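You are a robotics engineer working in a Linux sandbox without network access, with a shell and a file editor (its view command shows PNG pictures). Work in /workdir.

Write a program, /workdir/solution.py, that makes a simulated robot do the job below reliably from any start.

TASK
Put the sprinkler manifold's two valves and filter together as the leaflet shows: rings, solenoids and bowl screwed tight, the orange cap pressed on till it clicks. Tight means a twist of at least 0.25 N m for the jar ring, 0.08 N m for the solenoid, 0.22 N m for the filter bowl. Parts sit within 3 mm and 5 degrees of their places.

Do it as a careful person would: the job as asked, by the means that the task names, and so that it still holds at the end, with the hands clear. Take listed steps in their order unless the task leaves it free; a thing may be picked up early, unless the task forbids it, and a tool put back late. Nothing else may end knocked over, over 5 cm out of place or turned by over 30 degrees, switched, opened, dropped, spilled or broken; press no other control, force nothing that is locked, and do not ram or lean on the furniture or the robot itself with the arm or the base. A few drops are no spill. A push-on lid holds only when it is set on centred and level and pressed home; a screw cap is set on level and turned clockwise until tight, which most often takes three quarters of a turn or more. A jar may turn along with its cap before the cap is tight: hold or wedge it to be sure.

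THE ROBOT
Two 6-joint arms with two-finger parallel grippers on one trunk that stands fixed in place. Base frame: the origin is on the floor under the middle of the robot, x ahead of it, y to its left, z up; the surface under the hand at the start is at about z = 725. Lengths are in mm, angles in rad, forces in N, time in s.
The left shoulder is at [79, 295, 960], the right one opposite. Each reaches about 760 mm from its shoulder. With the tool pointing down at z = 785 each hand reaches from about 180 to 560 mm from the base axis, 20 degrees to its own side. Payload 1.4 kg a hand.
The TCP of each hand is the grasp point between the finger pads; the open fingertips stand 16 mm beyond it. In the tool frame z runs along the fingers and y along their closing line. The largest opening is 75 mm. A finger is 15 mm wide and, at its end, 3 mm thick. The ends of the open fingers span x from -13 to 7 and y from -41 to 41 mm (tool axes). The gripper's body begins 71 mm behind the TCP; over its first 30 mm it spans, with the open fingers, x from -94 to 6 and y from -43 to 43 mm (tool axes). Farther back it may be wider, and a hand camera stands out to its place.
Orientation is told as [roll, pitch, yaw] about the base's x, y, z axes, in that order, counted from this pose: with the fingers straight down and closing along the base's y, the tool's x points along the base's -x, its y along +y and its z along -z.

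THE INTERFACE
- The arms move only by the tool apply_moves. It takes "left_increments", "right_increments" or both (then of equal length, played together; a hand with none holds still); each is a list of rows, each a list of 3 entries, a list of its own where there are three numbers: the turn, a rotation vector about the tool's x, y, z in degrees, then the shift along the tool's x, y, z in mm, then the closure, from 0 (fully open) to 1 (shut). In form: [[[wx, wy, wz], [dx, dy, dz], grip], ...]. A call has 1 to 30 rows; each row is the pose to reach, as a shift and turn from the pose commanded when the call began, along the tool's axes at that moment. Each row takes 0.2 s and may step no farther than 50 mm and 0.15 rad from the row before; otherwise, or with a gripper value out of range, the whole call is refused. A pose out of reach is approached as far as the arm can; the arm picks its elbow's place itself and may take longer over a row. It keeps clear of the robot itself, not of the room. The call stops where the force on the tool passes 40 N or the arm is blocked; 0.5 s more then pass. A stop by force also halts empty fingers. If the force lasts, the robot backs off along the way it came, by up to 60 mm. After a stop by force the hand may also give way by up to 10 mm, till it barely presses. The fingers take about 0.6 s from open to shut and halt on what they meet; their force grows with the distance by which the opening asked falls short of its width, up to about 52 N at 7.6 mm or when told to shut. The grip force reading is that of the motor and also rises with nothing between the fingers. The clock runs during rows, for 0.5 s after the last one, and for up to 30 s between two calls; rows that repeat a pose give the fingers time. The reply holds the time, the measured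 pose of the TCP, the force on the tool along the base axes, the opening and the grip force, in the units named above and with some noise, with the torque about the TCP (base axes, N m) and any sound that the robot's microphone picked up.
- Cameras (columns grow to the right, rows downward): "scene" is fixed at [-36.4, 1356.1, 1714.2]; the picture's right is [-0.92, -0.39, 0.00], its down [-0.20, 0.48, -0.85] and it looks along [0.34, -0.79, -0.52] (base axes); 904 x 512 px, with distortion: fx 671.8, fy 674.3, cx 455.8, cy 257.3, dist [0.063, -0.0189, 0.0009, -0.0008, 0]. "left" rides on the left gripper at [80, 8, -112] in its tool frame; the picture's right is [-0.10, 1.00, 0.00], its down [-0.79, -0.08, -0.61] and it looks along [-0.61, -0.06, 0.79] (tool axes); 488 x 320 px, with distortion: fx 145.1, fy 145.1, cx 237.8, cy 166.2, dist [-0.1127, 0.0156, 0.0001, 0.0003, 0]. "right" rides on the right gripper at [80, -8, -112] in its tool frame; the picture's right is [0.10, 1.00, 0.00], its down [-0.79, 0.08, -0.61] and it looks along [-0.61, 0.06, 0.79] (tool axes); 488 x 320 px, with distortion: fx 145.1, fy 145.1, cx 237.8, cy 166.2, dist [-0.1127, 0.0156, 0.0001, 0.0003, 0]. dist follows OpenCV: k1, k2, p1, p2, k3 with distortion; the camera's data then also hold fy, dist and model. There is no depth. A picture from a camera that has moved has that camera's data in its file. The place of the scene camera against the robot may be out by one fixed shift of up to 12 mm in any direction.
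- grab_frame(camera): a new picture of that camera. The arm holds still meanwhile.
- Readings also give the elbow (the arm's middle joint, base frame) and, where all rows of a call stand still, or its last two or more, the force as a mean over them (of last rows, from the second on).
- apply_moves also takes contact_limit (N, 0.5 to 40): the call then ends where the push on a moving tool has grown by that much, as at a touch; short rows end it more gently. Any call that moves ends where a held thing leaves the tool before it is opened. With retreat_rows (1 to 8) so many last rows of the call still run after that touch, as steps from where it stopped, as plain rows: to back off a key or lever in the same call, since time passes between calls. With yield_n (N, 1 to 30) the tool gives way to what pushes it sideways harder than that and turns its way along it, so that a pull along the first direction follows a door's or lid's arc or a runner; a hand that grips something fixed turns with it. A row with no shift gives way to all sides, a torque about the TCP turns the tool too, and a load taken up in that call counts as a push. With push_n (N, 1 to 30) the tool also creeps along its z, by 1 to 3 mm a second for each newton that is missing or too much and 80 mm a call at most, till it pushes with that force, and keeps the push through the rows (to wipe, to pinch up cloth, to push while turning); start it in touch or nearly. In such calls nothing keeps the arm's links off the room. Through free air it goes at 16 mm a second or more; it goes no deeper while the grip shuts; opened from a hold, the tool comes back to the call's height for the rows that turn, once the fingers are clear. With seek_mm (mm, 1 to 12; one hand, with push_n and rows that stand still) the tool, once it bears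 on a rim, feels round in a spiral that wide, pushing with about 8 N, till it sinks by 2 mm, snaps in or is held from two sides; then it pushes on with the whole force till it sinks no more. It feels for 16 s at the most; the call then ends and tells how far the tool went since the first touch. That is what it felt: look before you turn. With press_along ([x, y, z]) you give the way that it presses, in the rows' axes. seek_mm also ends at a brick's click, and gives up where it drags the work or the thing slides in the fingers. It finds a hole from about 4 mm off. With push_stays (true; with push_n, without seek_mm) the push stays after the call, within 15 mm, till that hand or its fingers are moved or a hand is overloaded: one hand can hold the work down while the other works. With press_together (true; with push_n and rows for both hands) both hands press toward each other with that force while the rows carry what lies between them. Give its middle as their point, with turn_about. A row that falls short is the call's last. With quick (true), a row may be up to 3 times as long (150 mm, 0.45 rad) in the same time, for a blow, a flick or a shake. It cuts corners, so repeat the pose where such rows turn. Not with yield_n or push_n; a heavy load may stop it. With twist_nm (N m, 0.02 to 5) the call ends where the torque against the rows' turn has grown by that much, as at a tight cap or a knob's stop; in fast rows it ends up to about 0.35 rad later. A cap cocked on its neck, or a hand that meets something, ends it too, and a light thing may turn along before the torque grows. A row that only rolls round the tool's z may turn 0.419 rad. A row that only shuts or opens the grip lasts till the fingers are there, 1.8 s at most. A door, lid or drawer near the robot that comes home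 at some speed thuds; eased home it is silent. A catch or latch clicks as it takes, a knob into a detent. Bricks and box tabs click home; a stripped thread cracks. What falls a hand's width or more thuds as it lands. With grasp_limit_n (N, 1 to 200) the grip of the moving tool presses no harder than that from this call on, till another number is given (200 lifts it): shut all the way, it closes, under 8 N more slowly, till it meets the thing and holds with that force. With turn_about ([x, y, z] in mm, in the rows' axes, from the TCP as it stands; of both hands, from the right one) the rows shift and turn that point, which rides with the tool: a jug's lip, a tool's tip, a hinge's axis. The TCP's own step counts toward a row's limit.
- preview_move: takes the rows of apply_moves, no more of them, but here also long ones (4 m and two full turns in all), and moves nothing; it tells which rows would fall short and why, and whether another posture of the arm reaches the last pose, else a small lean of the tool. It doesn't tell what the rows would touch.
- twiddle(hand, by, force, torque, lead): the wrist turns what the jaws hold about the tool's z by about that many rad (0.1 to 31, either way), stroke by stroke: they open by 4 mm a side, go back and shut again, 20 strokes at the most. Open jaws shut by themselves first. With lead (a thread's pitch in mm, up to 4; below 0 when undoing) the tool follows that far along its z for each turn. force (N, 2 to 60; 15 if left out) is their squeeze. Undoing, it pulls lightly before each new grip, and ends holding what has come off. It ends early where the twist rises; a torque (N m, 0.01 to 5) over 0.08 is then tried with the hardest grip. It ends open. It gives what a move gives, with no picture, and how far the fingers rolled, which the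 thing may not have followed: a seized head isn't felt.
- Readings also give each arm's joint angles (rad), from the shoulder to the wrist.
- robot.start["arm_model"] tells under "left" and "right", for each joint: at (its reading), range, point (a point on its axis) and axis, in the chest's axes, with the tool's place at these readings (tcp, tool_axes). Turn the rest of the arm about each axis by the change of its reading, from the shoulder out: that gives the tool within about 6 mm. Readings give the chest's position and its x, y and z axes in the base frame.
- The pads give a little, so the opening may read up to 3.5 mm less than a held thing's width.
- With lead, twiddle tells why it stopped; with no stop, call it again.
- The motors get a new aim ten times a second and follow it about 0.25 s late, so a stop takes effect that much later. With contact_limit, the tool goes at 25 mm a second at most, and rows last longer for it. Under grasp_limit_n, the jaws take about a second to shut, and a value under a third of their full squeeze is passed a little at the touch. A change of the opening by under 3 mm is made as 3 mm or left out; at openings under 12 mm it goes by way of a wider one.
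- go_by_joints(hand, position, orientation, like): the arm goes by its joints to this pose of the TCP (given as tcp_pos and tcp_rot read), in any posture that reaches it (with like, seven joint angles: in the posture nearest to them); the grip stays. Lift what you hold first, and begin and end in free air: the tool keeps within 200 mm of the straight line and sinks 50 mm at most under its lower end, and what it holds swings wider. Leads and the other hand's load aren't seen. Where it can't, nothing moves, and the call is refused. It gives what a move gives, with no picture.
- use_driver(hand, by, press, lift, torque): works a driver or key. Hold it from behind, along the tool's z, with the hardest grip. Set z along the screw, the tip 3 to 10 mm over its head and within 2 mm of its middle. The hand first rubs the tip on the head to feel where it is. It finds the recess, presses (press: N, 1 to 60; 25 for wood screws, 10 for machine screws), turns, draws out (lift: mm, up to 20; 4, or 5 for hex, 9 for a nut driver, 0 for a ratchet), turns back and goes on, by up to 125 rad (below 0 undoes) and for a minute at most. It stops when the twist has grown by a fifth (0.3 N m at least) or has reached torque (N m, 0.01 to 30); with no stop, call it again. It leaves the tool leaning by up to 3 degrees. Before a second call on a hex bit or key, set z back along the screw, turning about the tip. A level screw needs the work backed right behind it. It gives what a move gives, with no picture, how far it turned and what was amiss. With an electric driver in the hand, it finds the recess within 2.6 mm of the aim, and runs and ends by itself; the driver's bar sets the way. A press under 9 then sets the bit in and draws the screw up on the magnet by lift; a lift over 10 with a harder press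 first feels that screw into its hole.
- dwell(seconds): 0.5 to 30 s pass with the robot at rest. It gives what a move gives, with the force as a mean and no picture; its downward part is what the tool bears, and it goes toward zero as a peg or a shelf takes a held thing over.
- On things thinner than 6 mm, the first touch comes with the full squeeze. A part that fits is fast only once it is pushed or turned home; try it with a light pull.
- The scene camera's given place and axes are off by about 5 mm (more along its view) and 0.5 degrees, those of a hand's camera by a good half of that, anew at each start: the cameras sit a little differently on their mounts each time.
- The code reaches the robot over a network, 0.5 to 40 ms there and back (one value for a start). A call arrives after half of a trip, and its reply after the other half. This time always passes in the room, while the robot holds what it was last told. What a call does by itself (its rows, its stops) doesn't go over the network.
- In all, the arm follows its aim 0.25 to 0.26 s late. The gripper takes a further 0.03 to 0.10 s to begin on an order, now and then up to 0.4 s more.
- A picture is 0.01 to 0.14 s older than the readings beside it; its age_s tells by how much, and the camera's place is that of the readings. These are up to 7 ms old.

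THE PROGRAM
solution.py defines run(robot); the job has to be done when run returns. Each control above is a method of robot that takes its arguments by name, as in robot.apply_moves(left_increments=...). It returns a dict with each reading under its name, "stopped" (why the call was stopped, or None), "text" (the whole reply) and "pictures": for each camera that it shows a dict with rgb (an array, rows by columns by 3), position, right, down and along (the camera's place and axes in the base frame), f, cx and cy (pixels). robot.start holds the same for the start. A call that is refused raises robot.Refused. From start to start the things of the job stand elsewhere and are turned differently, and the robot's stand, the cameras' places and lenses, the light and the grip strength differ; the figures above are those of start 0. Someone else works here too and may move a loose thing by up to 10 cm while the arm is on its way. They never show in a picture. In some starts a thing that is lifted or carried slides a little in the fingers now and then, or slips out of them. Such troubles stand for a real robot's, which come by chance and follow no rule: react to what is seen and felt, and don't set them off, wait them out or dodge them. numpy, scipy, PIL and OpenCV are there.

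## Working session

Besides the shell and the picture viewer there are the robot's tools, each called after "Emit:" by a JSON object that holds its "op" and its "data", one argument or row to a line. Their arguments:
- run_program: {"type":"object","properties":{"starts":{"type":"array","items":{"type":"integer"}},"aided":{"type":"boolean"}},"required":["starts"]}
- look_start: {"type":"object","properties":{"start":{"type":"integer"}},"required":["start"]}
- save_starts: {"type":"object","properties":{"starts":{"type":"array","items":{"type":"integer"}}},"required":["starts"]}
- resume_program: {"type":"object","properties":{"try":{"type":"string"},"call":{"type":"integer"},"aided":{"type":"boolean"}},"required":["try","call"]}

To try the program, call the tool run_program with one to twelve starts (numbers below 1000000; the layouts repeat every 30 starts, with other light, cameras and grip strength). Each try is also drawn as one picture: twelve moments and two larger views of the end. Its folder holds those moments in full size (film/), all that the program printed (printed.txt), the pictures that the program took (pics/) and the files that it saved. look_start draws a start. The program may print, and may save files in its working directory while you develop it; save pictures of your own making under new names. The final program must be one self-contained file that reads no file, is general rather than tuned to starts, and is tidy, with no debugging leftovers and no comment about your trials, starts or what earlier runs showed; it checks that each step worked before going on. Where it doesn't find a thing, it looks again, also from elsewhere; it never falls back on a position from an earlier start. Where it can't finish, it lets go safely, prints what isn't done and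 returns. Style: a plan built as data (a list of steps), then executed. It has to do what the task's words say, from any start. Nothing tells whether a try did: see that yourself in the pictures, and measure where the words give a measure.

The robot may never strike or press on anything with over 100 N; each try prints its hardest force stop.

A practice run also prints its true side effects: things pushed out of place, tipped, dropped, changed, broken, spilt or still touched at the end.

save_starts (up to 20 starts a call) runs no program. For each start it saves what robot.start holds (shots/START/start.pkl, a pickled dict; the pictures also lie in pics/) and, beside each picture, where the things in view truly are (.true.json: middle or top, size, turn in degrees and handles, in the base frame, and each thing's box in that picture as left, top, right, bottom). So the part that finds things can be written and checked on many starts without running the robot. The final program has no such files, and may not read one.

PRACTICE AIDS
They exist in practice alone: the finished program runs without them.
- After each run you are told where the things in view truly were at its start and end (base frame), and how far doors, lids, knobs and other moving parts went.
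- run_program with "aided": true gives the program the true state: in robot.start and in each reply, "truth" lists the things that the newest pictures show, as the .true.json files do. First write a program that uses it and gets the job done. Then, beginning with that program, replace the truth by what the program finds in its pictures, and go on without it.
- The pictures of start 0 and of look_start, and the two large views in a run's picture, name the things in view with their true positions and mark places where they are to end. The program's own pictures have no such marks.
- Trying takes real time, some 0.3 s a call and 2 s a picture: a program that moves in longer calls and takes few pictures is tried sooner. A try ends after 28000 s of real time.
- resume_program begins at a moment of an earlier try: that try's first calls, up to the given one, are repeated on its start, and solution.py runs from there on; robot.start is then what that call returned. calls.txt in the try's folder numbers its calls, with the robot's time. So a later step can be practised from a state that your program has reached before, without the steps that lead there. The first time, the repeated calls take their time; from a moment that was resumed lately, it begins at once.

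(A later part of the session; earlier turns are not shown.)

```bash
cd /workdir; cat src/h_plan.py src/i_skills.py
```

```text
# ---------------------------------------------------------------- planning grips and regrips

ROLLS = np.arange(36) * 10 * DEG
CORNERS = np.array([(6.5, 0, 16), (-6, 0, 16), (-94, 43, -69), (-94, -43, -69), (6, 45, -48), (6, -45, -48),
                    (105, 22, -105), (105, -22, -105), (-80, 0, -115)])


def open_width(radius):
    return min(2 * radius + 13, FULL_OPENING)


def band_grips(kind):
    """Grips across a part's round bands: the tool's pose on the part, half the width held and a cost."""
    for (radius, low, high), tilt, beyond in product(kind.bands, np.arange(-180, 180, 5) * DEG, (3.5, 7, 11, 16)):
        # The fingertips reach that far beyond the part's axis.
        beyond = min(beyond, radius - .9) if beyond < 4 else beyond
        tool, forward = tool_pose(np.zeros(3), 0., tilt), 1 if tilt >= 0 else -1
        tips = carry(tool, CORNERS[:2])
        heights = np.arange(low - 10, high + 10, max((high - low) / 25, .5)) - tips[:, 2].mean()
        tools = shift(forward * (beyond - (forward * tips[:, 0]).max()), 0, heights) @ tool
        line = np.arange(low + .125, high, .25)
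        x, _, z = np.moveaxis(carry(inverse(tools), np.outer(line, Z)), -1, 0)
        inset = np.minimum.reduce([16 - z, 6.5 - x, x + 9, (x - np.interp(z, *FINGER.T[:2])) * .7, z + 15])
        touch = np.clip(inset / 4, 0, 1)
        length = touch.sum(1) / 4 + 1e-6
        balls = hand_balls(2 * radius)
        points = carry(tools, balls[:, :3])
        margin = (kind.shape.distance(points, radius + .5) - balls[:, 3]).min(1)
        good = np.flatnonzero((margin > 1.2) & (kind.shape.distance(points) - balls[:, 3] > -.2).all(1)
                              & (length > min(2.4, .15 * (high - low))))
        cost = (8 / np.clip(length, 1.5, 18) + abs(touch @ line / (4 * length) - kind.length / 2) / 60
                + 4 / np.clip(inset.max(1), 1.5, 7) + 3 / np.clip(margin, 1.2, 5))
        if len(good):
            for i in sorted({good[cost[good].argmin()], *good[np.linspace(0, len(good) - 1, 5).round().astype(int)]}):
                yield tools[i], radius, cost[i]


def tips_at(place, tilt):
    """The tool's pose with the lowest stretch of the fingertips just above a place."""
    tool = tool_pose(np.zeros(3), 0., tilt)
    low, high = sorted(carry(tool, CORNERS[:2]), key=lambda corner: corner[2])
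    return moved(tool, place - low - (high - low) * [1, 1, 0] * np.interp(abs(tilt), (0, 30 * DEG), (.5, .12)))


def wall_grips(kind):
    """A soft ring stays round when it is held by its wall."""
    half = np.ptp(kind.shape.corners[:, 0]) / 2
    for tilt, side in product(np.arange(-20, 61, 5) * DEG, (1, -1)):
        yield tips_at((0, side * (kind.radius - half), .7), tilt), half, 2 * abs(tilt)


def pinches(kind):
    """Grips across a soft ring, with the fingers reaching well below it."""
    for tilt in np.arange(-30, 41, 5) * DEG:
        yield tips_at((0, 0, -6.8), tilt), kind.radius, 3 * abs(tilt - 20 * DEG)


def end_grips(kind):
    """Grips on the two ends of a short part that lies along a wall."""
    for side, aside, beyond in product((1, -1), (-4, -2, 0, 2, 4), (1.5, 3, 5)):
        tool = frame(turn(X, side * 90 * DEG), kind.shape.middle) @ shift(-aside, 0, beyond - 16)
        yield tool, kind.length / 2, abs(aside) / 4 + 4 / beyond


class Grips:
    """The ways to hold a kind of part, but for the roll about its axis."""

    def __init__(self, grips):
        self.tools, self.radii, self.costs = (np.array(a) for a in zip(*grips))
        self.costs -= self.costs.min()
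        # A slant about these axes lowers the edge near the hand or, held by the wall, the edge across from it.
        aside, ahead = np.sign(self.tools[:, 1:2, 3].round(3)), np.sign(self.tools[:, :1, 2])
        self.slant_axes = np.where(aside, aside * X, -ahead * Y)

    @staticmethod
    @cache
    def of(kind):
        return Grips(wall_grips(kind) if kind.soft else band_grips(kind))


def way_out(tools):
    """The direction in which open fingers leave a part: up and back, square to the closing line."""
    closing = tools[..., :3, 1]
    return unit(Z - closing * closing[..., 2:] - .5 * tools[..., :3, 2])


def reach_cost(angles):
    spare = slack(angles)
    return np.where(spare > .06, .06 / np.maximum(spare, .06) + .1 * norm(angles[..., 4:]) ** 2, np.inf)


class Stance:
    """A pose of a part, with the cost of each grip and roll for each arm. The costs are first
    guessed from reach alone; those that matter are then checked against the obstacles."""

    def __init__(self, bench, grips, pose, obstacles, wanted=None, toll=0., sweep=0, slants=(0,), rise=22):
        self.bench, self.grips, self.pose, self.obstacles, self.toll = bench, grips, pose, obstacles, toll
        self.rolled = pose @ frame(turn(Z, ROLLS))
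        self.costs = np.full((2, len(self.grips.costs), len(ROLLS)), np.inf, np.float32)
        self.checked = np.zeros(self.costs.shape[:2], bool)
        self.sweep, self.slants, self.rise = sweep, slants, rise
        for a, arm in enumerate(bench.arms):
            chosen = np.flatnonzero(np.ones(len(self.grips.costs)) if wanted is None else wanted[a])
            upward = np.einsum("rj,gjk->grk", self.rolled[:, 2], self.grips.tools[chosen])
            lowest = (upward[..., :3] @ CORNERS.T).min(-1) + upward[..., 3]
            g, r = np.nonzero((lowest > BOARD_TOP - BOARD_THICK + .3) & (upward[..., 2] < -.15))
            tools = np.array([self.tools(chosen[g], r, slant) for slant in slants])
            angles = arm.angles_for(tools)
            needed, *wished = reach_cost(angles)
            self.costs[a, chosen[g], r] = (needed + np.minimum(sum(wished), 1.5) + 3 * tools[0, :, 2, 1] ** 2
                                           + arm.dislike(angles[0]))
        self.least = self.with_sweep(self.costs).min(-1)

    def tools(self, g, r, slant=0):
        grips = self.grips.tools[g]
        if slant and grips.size:
            grips = frame(Rotation.from_rotvec(slant * self.grips.slant_axes[g]).as_matrix()) @ grips
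        return self.rolled[r] @ grips

    def with_sweep(self, costs):
        """A part that is to be screwed must also be free to turn clockwise for some way."""
        return np.max([np.roll(costs, k, -1) for k in range(self.sweep + 1)], 0)

    def check(self, a, g):
        arm, rolls = self.bench.arms[a], np.flatnonzero(np.isfinite(self.costs[a, g]))
        tools, radius = np.array([self.tools(g, rolls, slant) for slant in self.slants]), self.grips.radii[g]
        back = moved(tools[0], 25 * way_out(tools[0]))
        balls = np.vstack([hand_balls(open_width(radius)), finger_balls(2 * radius)])
        tips = balls[:, 2] > 5
        room = gaps(self.obstacles, carry(tools, balls[:, :3]), balls[:, 3], 10).min(0)
        at_tips = room[:, tips].min(1)
        elsewhere = np.minimum(room[:, ~tips].min(1),
                               gaps(self.obstacles, carry(back, balls[:, :3]), balls[:, 3], 10).min(1))
        penalty = 1 / np.clip(at_tips, .1, 4) + 5 / np.maximum(elsewhere, .1) - .75
        spare = slack(arm.angles_for(np.array([back, moved(tools[0], self.rise * Z)]))).min(0)
        free = (at_tips > .3) & (elsewhere > 2) & (spare > .03)
        self.costs[a, g, rolls] += np.where(free, penalty, np.inf)
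        self.least[a, g], self.checked[a, g] = self.with_sweep(self.costs[a, g]).min(), True

    def tool(self, a, g):
        return self.tools(g, self.with_sweep(self.costs[a, g]).argmin())

    def best(self, sweep):
        """The cheapest grip that is free to sweep so far: its cost and a leg that goes nowhere."""
        self.sweep = sweep
        self.least = self.with_sweep(self.costs).min(-1)
        while np.isfinite(self.least).any():
            costs = self.least + self.grips.costs
            a, g = np.unravel_index(costs.argmin(), costs.shape)
            if self.checked[a, g]:
                tool = self.tool(a, g)
                return costs[a, g], Leg(self.bench.arms[a], self.grips.radii[g], tool, tool, self.pose, True)
            self.check(a, g)
        return np.inf, None


@dataclass
class Leg:
    """One carry of a part, with the tool's poses for taking it and for setting it down."""
    arm: Arm
    radius: float
    take: np.ndarray
    put: np.ndarray
    target: np.ndarray
    last: bool


def turned_over(kind, pose):
    return pose @ frame(turn(X, np.pi), Z * kind.length)


def resting_poses(kind):
    """The ways in which a part lies still on a level floor at the origin, standing first."""
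    r, z = kind.shape.corners.T
    hull = cv2.convexHull(np.c_[r, z].astype(np.float32))[:, 0].astype(float)
    poses = [frame()]
    for a, b in zip(hull, np.roll(hull, -1, 0)):
        side, centre = unit(b - a), np.array([0, kind.length / 2]) - a
        if min(a[0], b[0]) > 0 and side[1] > .3 and 2 < centre @ side < norm(b - a) - 2:
            pose = frame(turn(Y, np.arctan2(side[1], side[0])))
            poses.append(lowered(kind, moved(pose, -carry(pose, kind.shape.middle))))
    return poses


def level_poses(kind):
    """The same, after the one on its head."""
    return [lowered(kind, turned_over(kind, frame()))] + resting_poses(kind)


def lowered(kind, pose, floor=0.):
    """The pose, moved up or down till the part touches a level floor."""
    r, z = kind.shape.corners.T
    lowest = pose[2, 3] + (z * pose[2, 2] - r * norm(pose[2, :2])).min()
    return moved(pose, Z * (floor - lowest))


def free_spots(bench, part, count=9):
    """Level places on the table and the board, well apart, with room around them."""
    size = part.kind.shape.radius + 4
    x, y = grid(np.arange(-290, -50, 15.), np.arange(-300, 301, 15.))
    floors = np.where(x < -BOARD_HALF[0], -BOARD_THICK, 0)
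    spots = carry(bench.board, np.c_[x, y, floors])
    things = bench.fixture(part)[1:] + bench.scenery(part)[1:]
    room = gaps(things, spots + 8 * Z, size, 50)
    spots = spots[(room > 8) & (abs(x + BOARD_HALF[0]) > size) & (spots[:, 0] > 280)]
    if not len(spots):
        return []
    worth = gaps(things, spots + 8 * Z, size, 50) - abs(spots[:, 1]) / 15
    chosen = []
    while len(chosen) < count and np.isfinite(worth).any():
        chosen.append(spots[worth.argmax()])
        worth[norm(spots - chosen[-1]) < 55] = -np.inf
    return chosen


def cheapest(layers):
    """The cheapest way through one stance of each layer: its cost and its legs (from, to, arm, grip)."""
    while True:
        grip_costs = layers[0][0].grips.costs
        totals, trail = np.zeros(len(layers[0])), []
        for before, after in zip(layers, layers[1:]):
            leaving = np.array([s.least for s in before]) + totals[:, None, None]
            arriving = np.array([s.least + s.toll for s in after]) + leaving.min(0) + grip_costs
            totals = arriving.min((1, 2))
            trail.append((before, after, leaving.argmin(0), arriving))
        k, legs = totals.argmin(), []
        if not np.isfinite(totals[k]):
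            return np.inf, None
        for before, after, source, arriving in reversed(trail):
            a, g = np.unravel_index(arriving[k].argmin(), arriving[k].shape)
            legs.insert(0, (before[source[a, g]], after[k], a, g))
            k = source[a, g]
        unchecked = [(s, a, g) for *ends, a, g in legs for s in ends if not s.checked[a, g]]
        if not unchecked:
            return totals.min(), legs
        for stance, a, g in unchecked:
            if not stance.checked[a, g]:
                stance.check(a, g)


def first_leg(bench, part, legs):
    note("plan", part.kind.name, [(bench.arms[a].hand, round(np.arctan2(s.grips.tools[g][0, 2], -s.grips.tools[g][2, 2]) / DEG), np.round(carry(s.grips.tools[g], 16 * Z)[2], 1).item(), np.round(t.pose[:3, 2:].T.ravel(), 1).tolist()) for s, t, a, g in legs])  #dbg
    start, stop, a, g = legs[0]
    part.pose = start.pose
    return Leg(bench.arms[a], start.grips.radii[g], start.tool(a, g), stop.tool(a, g), stop.pose, len(legs) == 1)


def plan_leg(bench, part, goal, **demands):
    """The first leg of the best way to bring a part to its goal, by up to two places on the
    bench; None if there is no way."""
    kind, grips, obstacles = part.kind, Grips.of(part.kind), bench.obstacles(part)
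    starts = [Stance(bench, grips, pose, obstacles)
              for pose in [part.pose] + [turned_over(kind, part.pose)] * kind.reversible]
    end = Stance(bench, grips, goal, obstacles, **demands)
    cost, legs = cheapest([starts, [end]])
    if cost > 6:
        wanted = np.isfinite(np.min([s.least for s in starts + [end]], 0))
        stops = []
        for spot in free_spots(bench, part):
            standing, *lying = resting_poses(kind)
            stops.append(Stance(bench, grips, moved(standing, spot), obstacles, wanted, 2))
            if abs(part.axis[2] - 1) > .3:
                leans = (0, -9 * DEG, 9 * DEG) if kind.length < 2 * kind.radius else (0,)
                for pose, lean, heading in product(lying, leans, np.arange(8) * 45 * DEG):
                    pose = lowered(kind, frame(turn(Z, heading) @ turn(Y, lean)) @ pose)
                    stops.append(Stance(bench, grips, moved(pose, spot), obstacles, wanted, 2.5 + 6 * abs(lean)))
        for count in (1, 2):
            if stops and cost > 7 * count - 1:
                cost, legs = min((cost, legs), cheapest([starts] + [stops] * count + [[end]]), key=lambda c: c[0])
    return legs and first_leg(bench, part, legs)


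def plan_aside(bench, part, grips):
    """A leg that takes a part, much as it lies, to a free place on the bench; None if there is no way."""
    obstacles = bench.obstacles(part)
    start = Stance(bench, grips, part.pose, obstacles)
    level = min(level_poses(part.kind), key=lambda pose: abs(pose[2, 2] - part.axis[2]))
    stops = [Stance(bench, grips, moved(frame(turn(Z, heading)) @ level, spot), obstacles, np.isfinite(start.least))
             for spot, heading in product(free_spots(bench, part, 5), np.arange(8) * 45 * DEG)]
    legs = stops and cheapest([[start], stops])[1]
    return replace(first_leg(bench, part, legs), last=False) if legs else None


def in_the_way(bench, part):
    """The loose parts without any one of which a part could be taken, the nearest first."""
    for other in sorted(bench.parts, key=lambda other: norm(other.middle - part.middle)):
        if other is not part and not other.port and norm(other.middle - part.middle) < 200:
            if Stance(bench, Grips.of(part.kind), part.pose, bench.obstacles(part, other)).best(0)[1]:
                yield other
# ---------------------------------------------------------------- taking and setting down

def refit(bench, part, views, doubt, centre=None, reaches=(5, 3)):
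    """Fit a part's pose to pictures; tell the share of its outline that was found."""
    centre = part.middle if centre is None else centre
    motion, _, share = fit_bodies(views, [part.body], bench.all_but(part), centre, doubt, reaches)
    note("refit", part.kind.name, len(views), untwist(motion, part.middle) * ([57] * 3 + [1] * 3), share)  #dbg
    part.pose = motion @ part.pose
    return share


def tool_for(target, hold, near):
    """The tool's pose that brings a held part to the target, rolled to be most like another."""
    m = target[:3, :3].T @ near[:3, :3] @ hold[:3, :3]
    return target @ frame(turn(Z, np.arctan2(m[1, 0] - m[0, 1], m[0, 0] + m[1, 1]))) @ inverse(hold)


def home_in(arm, tool, point, away, across, height=1., bias=np.zeros(6), tries=4):
    """Come to a pose from one side, again and again, till what the joints' friction leaves of
    the way is made up for. The miss is judged at a point; the correction is returned."""
    for attempt in range(tries):
        aim = twist(bias, point) @ tool
        if attempt:
            arrived = arm.through([moved(aim, k * away + s * tool[:3, 1])
                                   for k, s in ((.7, 0), (1, 2), (1, 0), (.65, 0), (.3, 0), (0, 0), (0, 0))])
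        else:
            arrived = arm.straight(aim, 7)
        if not arrived:
            raise Trouble("the hand was stopped")
        miss = untwist(tool @ inverse(arm.pose), point)
        note("miss", miss * ([57] * 3 + [1] * 3))  #dbg
        if norm(miss[3:]) > 11:
            raise Trouble("the hand is held back")
        if norm(miss[3:5]) < across and abs(miss[5]) < height or attempt == tries - 1:
            return bias + np.r_[np.zeros(5), miss[5]] / 2
        bias = np.clip(bias + np.clip(miss, -3, 3) * (.8 if attempt < 1 else .55), -8, 8)


def clear_of(bench, arm, tool, openings, wanted, way=None):
    """The nearest pose on the fingers' straight way out of a pose at which they have room."""
    backs = moved(tool, np.arange(25, 106, 10)[:, None] * (way_out(tool) if way is None else way))
    angles, obstacles = arm.angles_for(backs), bench.obstacles()
    room, apart = np.min([bench.rooms(arm, angles, obstacles, opening) for opening in openings], 0).T
    return backs[np.where((slack(angles) > .02) & (apart > -25), np.minimum(room, wanted), -np.inf).argmax()]


def come_near(bench, arm, tool, opening):
    bench.park(bench.other(arm))
    arm.set_opening(opening)
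    bench.travel(arm, clear_of(bench, arm, tool, [opening], 11))


def withdraw(bench, arm):
    arm.straight(clear_of(bench, arm, arm.aim, (0, 25, 50, FULL_OPENING), 7), 8)


def held_at(kind, tool, pose, grip):
    """A part's pose in the tool's frame once the fingers have brought it into their middle."""
    hold = inverse(tool) @ pose @ shift(*kind.shape.middle)
    if abs(hold[1, 2]) > .7:
        return inverse(grip)
    axis = unit(hold[:3, 2] * [1, 0, 1])
    place = hold[:3, 3] * [1, 0, 1] + inverse(grip)[:3, 3] * Y
    return frame(np.stack([np.cross(Y, axis), Y, axis], 1), place) @ shift(*-kind.shape.middle)


def reach_for(bench, part, leg):
    """Bring the open fingers round a part, if it is still there; the grip is returned."""
    grip = inverse(part.pose) @ leg.take
    come_near(bench, leg.arm, leg.take, open_width(leg.radius))
    view = bench.look(leg.arm)
    here, *others = Finder(bench, part.kind, [Evidence(view, bench, (part,))], (part,)).around(part.pose)
    found(bench, part, here, [view], "reach", others)  #dbg
    best = max([here] + [o for o in others if o.likely and o.worth > 3 * here.worth], key=lambda find: find.worth)
    offset, cosine = Part(part.kind, best.pose).middle - part.middle, best.pose[:3, 2] @ part.axis
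    if best.quality + best.share < 0 or norm(offset) > 12 or (abs(cosine) if part.kind.reversible else cosine) < .9:
        raise Missed(f"the {part.kind.name} has moved")
    line = unit(part.middle - view.eye)
    offset -= line * (offset @ line)
    if norm(offset) > 2.5:
        # Where the pictures disagree, the one from this hand tells best where the fingers must go.
        part.pose = moved(part.pose, offset)
        refit(bench, part, [view], spread(.3 * DEG, (1, 1, 1 + norm(offset) / 2), along(line)[:3, :3]))
    else:
        refit(bench, part, part.views + [view], spread(.3 * DEG, (1, 1, .3)))
    tool, part.views = part.pose @ grip, []
    home_in(leg.arm, tool, tool[:3, 3], 6 * way_out(tool), 1.3, .9, tries=3)
    return grip


def take(bench, part, leg):
    arm, kind = leg.arm, part.kind
    grip = reach_for(bench, part, leg)
    arm.squeeze(kind.squeeze)
    note("shut", arm["opening"], 2 * leg.radius, arm["gripper_force"])  #dbg
    if not max(2 * leg.radius - 5, 1) < arm["opening"] < 2 * leg.radius + 2:
        raise Missed(f"the fingers missed the {kind.name}")
    bench.look(arm)
    arm.part, arm.width, arm.hold = part, arm["opening"], held_at(kind, arm.pose, part.pose, grip)
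    arm.holds, part.handled, part.seated = [arm.hold], True, False
    if not arm.straight(moved(arm.aim, 22 * Z), 6):
        raise Trouble(f"the {kind.name} does not come away")


def unseat(bench, part):
    """On its stand a soft ring's wall cannot be got at. It is pinched across and worked up and
    sideways, twisting to and fro, so that it comes to lie askew."""
    part.pose = frame(EYE, part.middle - part.kind.shape.middle)
    _, leg = Stance(bench, Grips(pinches(part.kind)), part.pose, bench.obstacles(part)).best(3)
    if leg is None:
        raise Trouble(f"no way to take the {part.kind.name}")
    arm, share = leg.arm, np.arange(1, 71) / 70
    reach_for(bench, part, leg)
    arm.squeeze(7, 2 * leg.radius - 8)
    aside = arm.aim[:3, 1] * bench.random.choice((-1, 1))
    turns = np.outer(np.arccos(np.cos(14 * np.pi * share)) / np.pi, -20 * DEG * Z)
    tools = twist(np.c_[turns, np.outer(share, 14 * Z) + np.outer(share ** 2, 10 * aside)], part.middle) @ arm.aim
    for stroke in np.split(tools, 7):
        arm.through(stroke)
    arm.set_opening(open_width(leg.radius))
    withdraw(bench, arm)


def check_hold(bench, arm, views, doubtful=False):
    """Measure the held part. It is taken to sit as it was gripped, unless the pictures are clearly
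    better met if it has slid between the pads or, where in doubt, swung about the closing line."""
    part, tool, others = arm.part, arm.pose, bench.all_but(arm.part)
    slips = [(0, 0, 0, 4 * np.cos(a), 0, 4 * np.sin(a)) for a in np.arange(6) * 60 * DEG]
    slips += [(0, swing * DEG, 0, 0, 0, 0) for swing in (-12, 0, 12) if doubtful]
    guesses = [(hold, .5, .5, 0) for hold in arm.holds]
    guesses += [(hold, 3 if doubtful else 1.5, 2, 3 if doubtful else 6) for hold in twist(np.array(slips), 8 * Z) @ arm.holds[0]]
    fits = []
    for hold, swing, slide, margin in guesses:
        doubt = spread(np.array([.5, swing, .5]) * DEG, (slide, .6, slide), tool[:3, :3])
        motion = fit_bodies(views, [(part.kind.shape, tool @ hold)], others, carry(tool, 8 * Z), doubt, (4 + bool(margin), 3))[0]
        pose = motion @ tool @ hold
        fits.append((outline_met(views, (part.kind.shape, pose), others) - margin, margin, pose))
    _, slid, part.pose = max(fits, key=lambda fit: fit[0])
    arm.hold = inverse(tool) @ part.pose
    arm.holds[1:] = [arm.hold] if slid else arm.holds[1:]
    note("hold", np.array([f[0] for f in fits]).round(), "SLID" if slid else "", untwist(arm.hold @ inverse(arm.holds[0]), 8 * Z)[[1, 3, 4, 5]] * [57, 1, 1, 1])  #dbg
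    mark(bench, part, views)  #dbg


def watch(bench, arm, point):
    """Bring the other hand's camera to where it sees a point from the side."""
    watcher = bench.other(arm)
    own = unit((point - (arm.pose @ arm.mount)[:3, 3]) * [1, 1, 0])
    choices = []
    for cost, tool in islice(bench.viewpoints(watcher, point, 160, 35 * DEG, -30 * DEG * watcher.side), 30):
        sight = unit((point - (tool @ watcher.mount)[:3, 3]) * [1, 1, 0])
        choices.append((cost + 3 * (sight @ own) ** 2, tool))
    if not choices:
        return []
    bench.travel(watcher, min(choices, key=lambda choice: choice[0])[1])
    return [watcher]


def let_go(arm):
    """Take the strain off the arm and open the fingers."""
    part, arm.part = arm.part, None
    part.pose = arm.pose @ arm.hold
    arm.through([arm.pose])
    arm.set_opening(open_width(arm["opening"] / 2 + 1 + part.kind.soft))


def set_down(bench, leg):
    arm, part = leg.arm, leg.arm.part
    bench.travel(arm, moved(tool_for(leg.target, arm.hold, leg.put), 20 * Z))
    check_hold(bench, arm, [bench.look(arm)])
    arm.straight(moved(tool_for(leg.target, arm.hold, leg.put), -3.5 * Z), 5)
    let_go(arm)
    part.pose = frame(leg.target[:3, :3], np.r_[part.pose[:2, 3], leg.target[2, 3]])
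    withdraw(bench, arm)
```

```bash
cd /workdir; cat src/j_fitting.py
```

```text
# ---------------------------------------------------------------- fitting

@dataclass(frozen=True)
class Narrow:
    """Where a part has to find its way: its lip goes over a post or into a bore."""
    rim: float              # the height of the post's or bore's rim above the board
    radius: float
    slant: float = 0        # the lip comes down with its near edge low over a post, its far edge into a bore
    lip: float = 0          # the height of the lip on the part
    hidden: bool = False    # it is a hole out of sight, in the bottom of a wider bore
    tight: float = 0        # so much of the way's end takes a firm push


@dataclass(frozen=True)
class Step:
    """Heights are those of the part's foot above the board."""
    kind: Kind
    port: str
    narrow: Narrow
    rest: float             # where it comes to rest
    guides: tuple = ()      # the kinds of parts that it is aimed at, if not the port itself
    fasten: object = None   # how it is then screwed or pressed on
    home: float = None      # and where that leaves it
    torque: float = None    # N m
    pitch: float = None
    lean: float = 8 * DEG   # at most, as it rests

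    def pose(self, bench, height):
        return bench.manifold @ shift(*PORTS[self.port], height)

    def top(self, bench):
        """The height of whatever stands on the port."""
        return max([self.narrow.rim] + [self.misfit(bench, part.pose)[2] + part.kind.length
                                        for part in bench.parts if part.port == self.port])

    def plan_leg(self, bench, part):
        rim, slant = self.narrow.rim, self.narrow.slant
        if self.kind.soft:
            return plan_leg(bench, part, self.pose(bench, rim + 3), slants=(slant / 2, slant))
        return plan_leg(bench, part, self.pose(bench, self.rest), sweep=3 if self.torque else 0,
                        slants=(0, slant)[:1 + bool(slant)], rise=self.top(bench) + 11 - self.rest)

    def misfit(self, bench, pose):
        """How far a part is off the port's axis, how it leans and how high it is."""
        local = inverse(self.pose(bench, 0)) @ pose
        middle = carry(local, self.kind.shape.middle) - self.kind.shape.middle
        return norm(middle[:2]), angle_between(local[:3, 2], Z), middle[2]

    def is_placed(self, bench, part):
        offset, lean, height = self.misfit(bench, part.pose)
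        return offset < 3.5 and lean < self.lean and height < self.rest + 3.5

    def is_done(self, bench, part):
        _, lean, height = self.misfit(bench, part.pose)
        fast = not self.fasten or lean < 5 * DEG and height < self.home + 2 + part.tight and (part.tight or not self.torque)
        return self.is_placed(bench, part) and fast


def sight(bench, step, arms, doubtful=False):
    """Measure the held part against its guides in the same pictures, so the cameras' errors cancel."""
    views = [bench.look(arm) for arm in arms]
    parts = [p for p in bench.parts if p.port == step.port and p.kind in step.guides]
    guides = [p.body for p in parts] or placed(bench.manifold, [MOUTHS[step.port]])
    others = [body for body in bench.all_but(*parts) if parts or norm(body[1][:3, 3] - guides[0][1][:3, 3]) > 1]
    others.append((arms[0].part.body[0], arms[0].pose @ arms[0].hold))
    centre = step.pose(bench, step.narrow.rim)[:3, 3]
    for view in views:
        doubt = spread(1e-4, (.9, .9, .2), along(unit(centre - view.eye))[:3, :3])
        motion = fit_bodies([view], guides, others, centre, doubt, (3,), above=centre[2] - 40)[0]
        note("guide", untwist(motion, centre)[3:])  #dbg
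        view.pose, view.hands = inverse(motion) @ view.pose, placed(inverse(motion), view.hands)
    check_hold(bench, arms[0], views, doubtful or step.kind.soft)


class Insertion:
    """Sets a held part in its place as one does by hand: it comes down slanting and a little
    short, slides on till its low edge meets the wall, and straightens as it sinks."""

    def __init__(self, bench, step, arm, near):
        self.bench, self.step, self.arm, self.arms, self.near = bench, step, arm, [arm], near
        self.narrow, self.bias, self.station = step.narrow, np.zeros(6), None
        if step.kind.soft:
            self.forward = unit(near[:3, 1] * [1, 1, 0]) * -np.sign(arm.hold[1, 3])
        else:
            self.forward = unit(np.cross(near[:3, 1], Z))
            self.forward *= np.sign(self.forward @ (near[:3, 3] - self.arm.shoulder[:3, 3]))
        self.across = np.cross(Z, self.forward)
        self.seat = step.rest + self.narrow.lip - self.narrow.rim
        self.above = step.top(bench) + 11 + self.narrow.lip - self.narrow.rim

    @property
    def point(self):
        return self.step.pose(self.bench, self.narrow.rim)[:3, 3]

    def tool(self, up, ahead=0., aside=0., slant=0., roll=0.):
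        """The tool's pose with the lip's middle so far from the rim's."""
        level = self.step.pose(self.bench, self.narrow.rim - self.narrow.lip)
        lean = twist(np.r_[roll * self.forward - slant * self.across, np.zeros(3)], self.point + up * Z)
        tool = lean @ moved(tool_for(level, self.arm.hold, self.near), up * Z)
        return moved(tool, ahead * self.forward + aside * self.across)

    def play(self, *stations):
        """Run on through stations (the arguments of tool), in small steps from each to the next."""
        stations = np.array([np.r_[station, np.zeros(5)][:5] for station in (self.station, *stations)])
        rows = [row for a, b in zip(stations, stations[1:])
                for row in np.linspace(a, b, int(norm((a - b) * [1, 1, 1, 50, 50]) / 2) + 2)[1:]]
        self.station = stations[-1]
        if not self.arm.through([twist(self.bias, self.point) @ self.tool(*row) for row in rows]):
            raise Trouble("the hand was stopped")

    def steer(self):
        """Make up for what the part has lagged sideways."""
        miss = carry((self.tool(*self.station) - self.arm.pose) @ self.arm.hold, self.narrow.lip * Z)[:2]
        if norm(miss) > 1:
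            self.bias = self.bias + np.r_[0, 0, 0, np.clip(.6 * miss, -1.5, 1.5), 0]

    def home_in(self, station, across, height, tries=4):
        self.station = station
        self.bias = home_in(self.arm, self.tool(*station), self.point, 5 * Z, across, height, self.bias, tries)

    @property
    def lip(self):
        return carry(self.arm.pose @ self.arm.hold, self.narrow.lip * Z)

    @property
    def depth(self):
        """How far the lip is below the rim."""
        return self.point[2] - self.lip[2]

    def reachable(self, slant):
        """As much of a slant as the arm can reach."""
        slants = slant * np.linspace(1, 0, 5)
        angles = self.arm.angles_for(np.array([(self.tool(-2, 3, 0, s), self.tool(self.above, 0, 0, s)) for s in slants]))
        return slants[np.minimum(slack(angles).min(1), .04).argmax()]

    def approach(self):
        """Bring the part over whatever stands on the port, and the other hand's camera beside it."""
        bench, step, slant = self.bench, self.step, self.reachable(max(self.narrow.slant, 0))
        bench.travel(self.arm, self.tool(self.above, slant=slant))
        self.arms += watch(bench, self.arm, step.pose(bench, step.top(bench))[:3, 3])
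        sight(bench, step, self.arms)
        self.home_in((self.above - 4, 0, 0, slant), 1.2, 2, 3)

    def lower(self, goal, slant=0.):
        """Go down to a height, never far ahead of the part; where it catches, look and rock it."""
        for size in (1, 2, 0):
            before = -np.inf
            while before + 2 < self.depth < -goal - 1.5:
                before = self.depth
                self.play((max(goal - 2, -before - 9), 0, 0, slant))
                self.steer()
                state(self.bench, self.arm, self.step, "sink")  #dbg
            if self.depth > -goal - 1.5 or not size:
                return self.depth > -goal - 2
            sight(self.bench, self.step, self.arms, size > 1)
            low, rock = max(goal - 2.5, -self.depth - 6), 2.5 * DEG * size
            self.play(*[(low, (1 + size) * np.cos(a), (1 + size) * np.sin(a), self.reachable(-rock * np.cos(a)), -rock * np.sin(a))
                        for a in np.arange(7) * 72 * DEG], (low, 0, 0, slant))
            state(self.bench, self.arm, self.step, "rocked")  #dbg

    def hover(self, ahead, aside, slant, doubtful=False):
        """Come to just above the rim, and aim."""
        up = 4 + self.narrow.radius * abs(slant)
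        if self.depth < -up - 35 and not self.lower(up + 5, slant):
            raise Blocked(f"something is in the way of the {self.step.kind.name}")
        self.home_in((up + 1, ahead, aside, slant), 9, 9, 1)
        sight(self.bench, self.step, self.arms, doubtful)
        self.home_in((up, ahead, aside, slant), .5, 1.2)
        state(self.bench, self.arm, self.step, "entry")  #dbg

    def enter(self):
        """Get the lip past the rim; where it catches, circle a little."""
        _, ahead, aside, slant = self.station
        self.play(*[(-1.2, ahead, aside, slant), (-1.7, 2, aside, slant), (-3.2, 1)] * bool(slant), (-4.5,))
        self.steer()
        state(self.bench, self.arm, self.step, "enter")  #dbg
        if self.depth < 2.2:
            self.play(*[(-3.5, 3 * np.cos(a) - 1.5 * bool(slant), 3 * np.sin(a)) for a in np.arange(8) * 72 * DEG], (-4.5,))
            state(self.bench, self.arm, self.step, "circled")  #dbg
        return self.depth > min(2, -self.seat - 1)

    def sink(self):
        """Go on down to the seat, and push a tight fit home."""
        loose = self.seat + self.narrow.tight
        if not self.lower(loose):
            return False
        self.play((loose - 1,))
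        if self.narrow.tight:
            press(self.arm, self.point, (3, 6, 9, 12, 16, 20), 3 - self.seat - self.depth)
            state(self.bench, self.arm, self.step, "pushed")  #dbg
        return not self.narrow.tight or self.depth > -loose - 1

    def insert(self):
        for number, (slanted, aside) in enumerate([(1, 0), (1, 0), (0, 0), (1, 1), (1, -1)]):
            slant = self.reachable(self.narrow.slant * slanted)
            short = np.clip(self.narrow.radius / 4, 1.2, 3) if slant else .4
            self.hover(-short, aside, slant, number > 0)
            if self.enter() and self.sink():
                return
            self.arm.straight(moved(self.arm.aim, (max(self.depth, 0) + 10) * Z), 5)
        raise Blocked(f"the {self.step.kind.name} does not go in")

    def touch(self, up, place):
        """Set the lip down on a bottom of about this height with a light push; tell where it has got to."""
        self.play((up + 6, *self.station[1:3]), (up + 6, *place))
        self.home_in((up + 2.5, *place), .7, 9, 2)
        angles = self.arm.angles_for(twist(self.bias, self.point) @ self.tool(up - 2, *place))
        if not self.arm.follow([angles, angles + self.arm.give(angles, self.point, -5 * Z)], 2):
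            raise Trouble("the hand was stopped")
        state(self.bench, self.arm, self.step, f"touch {place}")  #dbg
        return np.array([self.forward, self.across, Z]) @ (self.lip - self.point)

    def feel(self):
        """Find a hidden hole by touch: first feel how deep the bottom is beside it, then try
        the likeliest place that is left, again and again, till the part sinks deeper than that."""
        self.hover(0, 0, 0)
        places = np.stack(grid(np.arange(-5, 5.1, .5), np.arange(-3, 3.1, .5)), 1)
        touches = [self.touch(0, (0, 3.2))]
        for _ in range(14):
            bottom = min(max(touch[2] for touch in touches), 2.5)
            odds = np.exp(-norm((places - (-.5, 0)) / (3, 1.8)) ** 2)
            for *place, up in touches:
                near = .9 * np.exp(-(norm(places - place) / 1.4) ** 4)
                odds *= near + .02 if up < bottom - 2.5 else 1 - near
            touches.append(self.touch(bottom, places[odds.argmax()]))
            if touches[-1][2] < min(bottom, 1) - 2.5:
                return
        raise Blocked(f"the {self.step.kind.name} does not go in")

    def hook(self):
        """A ring that is held by its wall is hooked over the post, drawn against it and levelled."""
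        slant = self.reachable(self.narrow.slant)
        self.hover(-2, 0, slant)
        self.play((2, -2, 0, slant), (2, 2, 0, slant))
        for _ in range(2):
            sight(self.bench, self.step, self.arms)
            miss = (self.arm.pose @ self.arm.hold)[:3, 3] - self.point
            ahead, aside = miss @ self.forward, miss @ self.across
            state(self.bench, self.arm, self.step, "hooked")  #dbg
            if ahead > -.9 and abs(aside) < .6:
                break
            self.play(self.station + (0, .9 * max(-ahead - .3, 0), -.9 * aside, 0, 0))
        self.play((-2, *self.station[1:3], min(slant, 4 * DEG)))
        state(self.bench, self.arm, self.step, "levelled")  #dbg


def press(arm, point, forces, travel=np.inf):
    """Push straight down on a point, harder and harder, till there is a snap or the hand has gone
    so far. The command runs ahead by what the joints give, so the hand keeps its place and its angle."""
    aim, start, bias = arm.aim, arm.pose, np.zeros(6)
    for force in forces:
        angles = arm.angles_for(twist(bias, point) @ aim)
        arm.follow([angles + arm.give(angles, point, -force * Z)], 3)
        drift = untwist(arm.pose @ inverse(start), point)
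        note("press", force, drift[3:], sounds(arm))  #dbg
        if "snap" in arm.reply["text"] or -drift[5] > travel or arm.reply["stopped"]:
            break
        bias = bias - drift * [.5, .5, .5, .75, .75, 0]
    arm.follow([arm.angles_for(aim)], 6)


def snap_on(bench, step, part):
    """Press on the middle of a cap with the shut fingers' lower corner."""
    point, choices, obstacles = carry(part.pose, part.kind.length * Z), [], bench.obstacles()
    for arm in bench.arms:
        offset = point - arm.shoulder[:3, 3]
        swing, tilt = grid(np.arange(-45, 46, 15) * DEG, np.arange(15, 71, 5) * DEG)
        tools = tool_pose(point, np.arctan2(offset[1], offset[0]) + swing, tilt) @ shift(*-CORNERS[0])
        angles = arm.angles_for(moved(tools, 8 * Z))
        costs = reach_cost(angles) + 2 * tilt + abs(swing) + 10 / np.clip(bench.room(arm, angles, obstacles, 0), .1, 7)
        costs = np.where(slack(angles) > .15, costs, np.inf)
        choices.append((costs.min(), arm, tools[costs.argmin()]))
    cost, arm, tool = min(choices, key=lambda choice: choice[0])
    if cost > 10:
        raise Trouble(f"no way to press on the {part.kind.name}")
    come_near(bench, arm, tool, 0)
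    bench.look(arm)
    bias = home_in(arm, moved(tool, 4 * Z), point, 5 * Z, 1, 1.2)
    arm.straight(twist(bias, point) @ moved(tool, -1.5 * Z), 3)
    press(arm, point, range(5, 36, 5))
    withdraw(bench, arm)


def push_down(bench, step, part):
    """Push a ring down its post with the open fingertips, one on its high side and one on its low."""
    rim, width = step.pose(bench, step.narrow.rim)[:3, 3], 2 * step.narrow.radius + 4.5
    stance = Stance(bench, Grips(pinches(part.kind)), step.pose(bench, step.narrow.rim - 2.4), bench.obstacles(part))
    stance.costs += 3 * abs(stance.rolled[:, :3, 0] @ unit(part.axis * [1, 1, 0]))
    _, leg = stance.best(1)
    if leg is None:
        raise Trouble(f"no way to press on the {part.kind.name}")
    above = max(part.middle[2] + part.kind.length / 2 + width / 2 * norm(part.axis[:2]) - rim[2], 0)
    arm, rotation, point = leg.arm, frame(leg.take[:3, :3]), rim + above * Z
    tool = moved(rotation, point - min(carry(rotation, CORNERS[:2]), key=lambda corner: corner[2]))
    come_near(bench, arm, moved(tool, 3 * Z), width)
    error = arm["opening"] - width
    if abs(error) > .7:
        arm.set_opening(width + 8)
        arm.set_opening(width - error)
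    bench.look(arm)
    bias = home_in(arm, moved(tool, 8 * Z), rim, 5 * Z, 9, 9, tries=1)
    bench.look(arm)
    bias = home_in(arm, moved(tool, 3 * Z), rim, 5 * Z, .5, 1.2, bias)
    arm.straight(twist(bias, rim) @ moved(tool, -2 * Z), 2)
    press(arm, point, (1, 2, 3, 4, 5.5, 7, 9, 11, 14, 17, 20, 24, 28), above + 14)
    arm.straight(moved(tool, 4 * Z), 6)
    withdraw(bench, arm)


def best_stroke(bench, part, pose):
    """The grip and the angle for the strokes that screw a part down to a pose."""
    stance, choices = Stance(bench, Grips.of(part.kind), pose, bench.obstacles(part)), []
    for costs, arm in zip(stance.costs, bench.arms):
        # A camera close behind a neighbour sees too little.
        eyes = (stance.rolled @ stance.grips.tools[:, None] @ arm.mount)[..., :3, 3]
        costs += (50 - gaps(bench.fixture(part), eyes, 0, 50)) / 5
    for sweep in (13, 11, 9, 7, 5, 3):
        cost, leg = stance.best(sweep)
        choices.append((cost + 25 / sweep, leg, sweep * 10 * DEG))
    _, leg, span = min(choices, key=lambda choice: choice[0])
    if leg is None:
        raise Trouble(f"no way to turn the {part.kind.name}")
    return leg, span


def arc(tool, centre, start, end, step=.14):
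    """Poses of the tool on its way clockwise round an upright axis."""
    angles = np.linspace(start, end, int(abs(end - start) / step) + 2)[1:]
    return twist(np.outer(-angles, np.eye(6)[2]), centre) @ tool


def gauge(bench, step, arm, part):
    """Look at a part on its thread: how high it is, and how far the last stroke has dragged the work."""
    height, expected = step.misfit(bench, part.pose)[2], inverse(arm.pose) @ part.pose
    bench.loosen(1)
    view, part.pose = bench.look(arm), step.pose(bench, height)
    dragged = (part.pose - arm.pose @ expected)[:3, 3] * (1 - Z)
    if not view.trusted or norm(dragged) > 7:
        raise Trouble(f"the {part.kind.name} is not seen where it was let go of")
    refit(bench, part, [view], spread(1 * DEG, (.8, .8, 1.5)))
    found(bench, part, None, [view], "screw")  #dbg
    offset, _, height = step.misfit(bench, part.pose)
    if offset > 3.5:
        raise Trouble(f"the {part.kind.name} is off its thread")
    part.pose = step.pose(bench, height)
    return height, dragged


def stroke(arm, part, leg, tools, torque):
    """Grip, turn and let go; tell how far the hand turned and whether the twist stopped it."""
    arm.squeeze(part.kind.squeeze)
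    if abs(arm["opening"] - 2 * leg.radius + 1.5) > 4:
        raise Trouble(f"the fingers missed the {part.kind.name}")
    start = arm.pose
    free = arm.through(tools, twist_nm=torque)
    stalled, turned = "torque" in (arm.reply["stopped"] or ""), -rotvec((arm.pose @ inverse(start))[:3, :3])[2]
    note("turn", turned / DEG, arm["opening"], arm["gripper_force"], "STALL" * stalled, [s for s in sounds(arm) if "torque" not in s])  #dbg
    if free:
        arm.through([arm.pose])
    arm.set_opening(open_width(leg.radius))
    return turned, stalled


def screw(bench, step, part):
    """Turn a part clockwise, stroke by stroke, till it is down and the twist stops the hand at once.
    The strokes begin so as to make up for the arm's lag, and end so as not to drag the board along."""
    leg, span = best_stroke(bench, part, step.pose(bench, step.home))
    arm, grip = leg.arm, inverse(leg.target) @ leg.take
    part.pose = step.pose(bench, step.misfit(bench, part.pose)[2])
    note("stroke", arm.hand, span / DEG, angle_between(leg.take[:3, 2], -Z) / DEG)  #dbg
    come_near(bench, arm, part.pose @ grip, open_width(leg.radius))
    bench.look(arm)
    arm.straight(part.pose @ grip, 7)
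    torque, stalls, idle, lag, lead = 1.1 * step.torque, 0, 0., np.zeros(3), np.zeros(3)
    for number in range(int(2 * np.pi * ((step.rest - step.home) / step.pitch + 5) / span)):
        height, dragged = gauge(bench, step, arm, part)
        idle += span * (height < step.home + 1.5)
        if height < step.home + 3:
            # Fingers that slip on a part that is down have turned it harder than was asked.
            part.tight = stalls >= 2 or idle > 2 * np.pi * (2.5 / step.pitch + 2)
        elif stalls >= 2:
            torque, stalls = 1.5 * torque, 0
        if part.tight or torque > 3 * step.torque:
            break
        tool, centre = part.pose @ grip, part.pose[:3, 3]
        if number:
            lag, lead = (lag + arm.lag(centre) * (1 - Z)) / 2, np.clip(lead - .7 * dragged, -5, 5)
        note("drag", dragged[:2], "lag", lag[:2], "lead", lead[:2], "h", height)  #dbg
        tools = arc(moved(tool, -1.5 * Z), centre, 0, span, .14 if height > step.home + 1.6 else .08)
        turned, stalled = stroke(arm, part, leg, moved(tools, np.linspace(lag, lead, len(tools) + 1)[1:]), torque)
        stalls = stalls + 1 if stalled and turned < 15 * DEG else 0
        part.pose = step.pose(bench, max(height - step.pitch * turned / (2 * np.pi), step.home - 1))
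        arm.through(moved(np.array([*arc(part.pose @ grip, centre, turned, 0), part.pose @ grip]), lag))
    withdraw(bench, arm)
```

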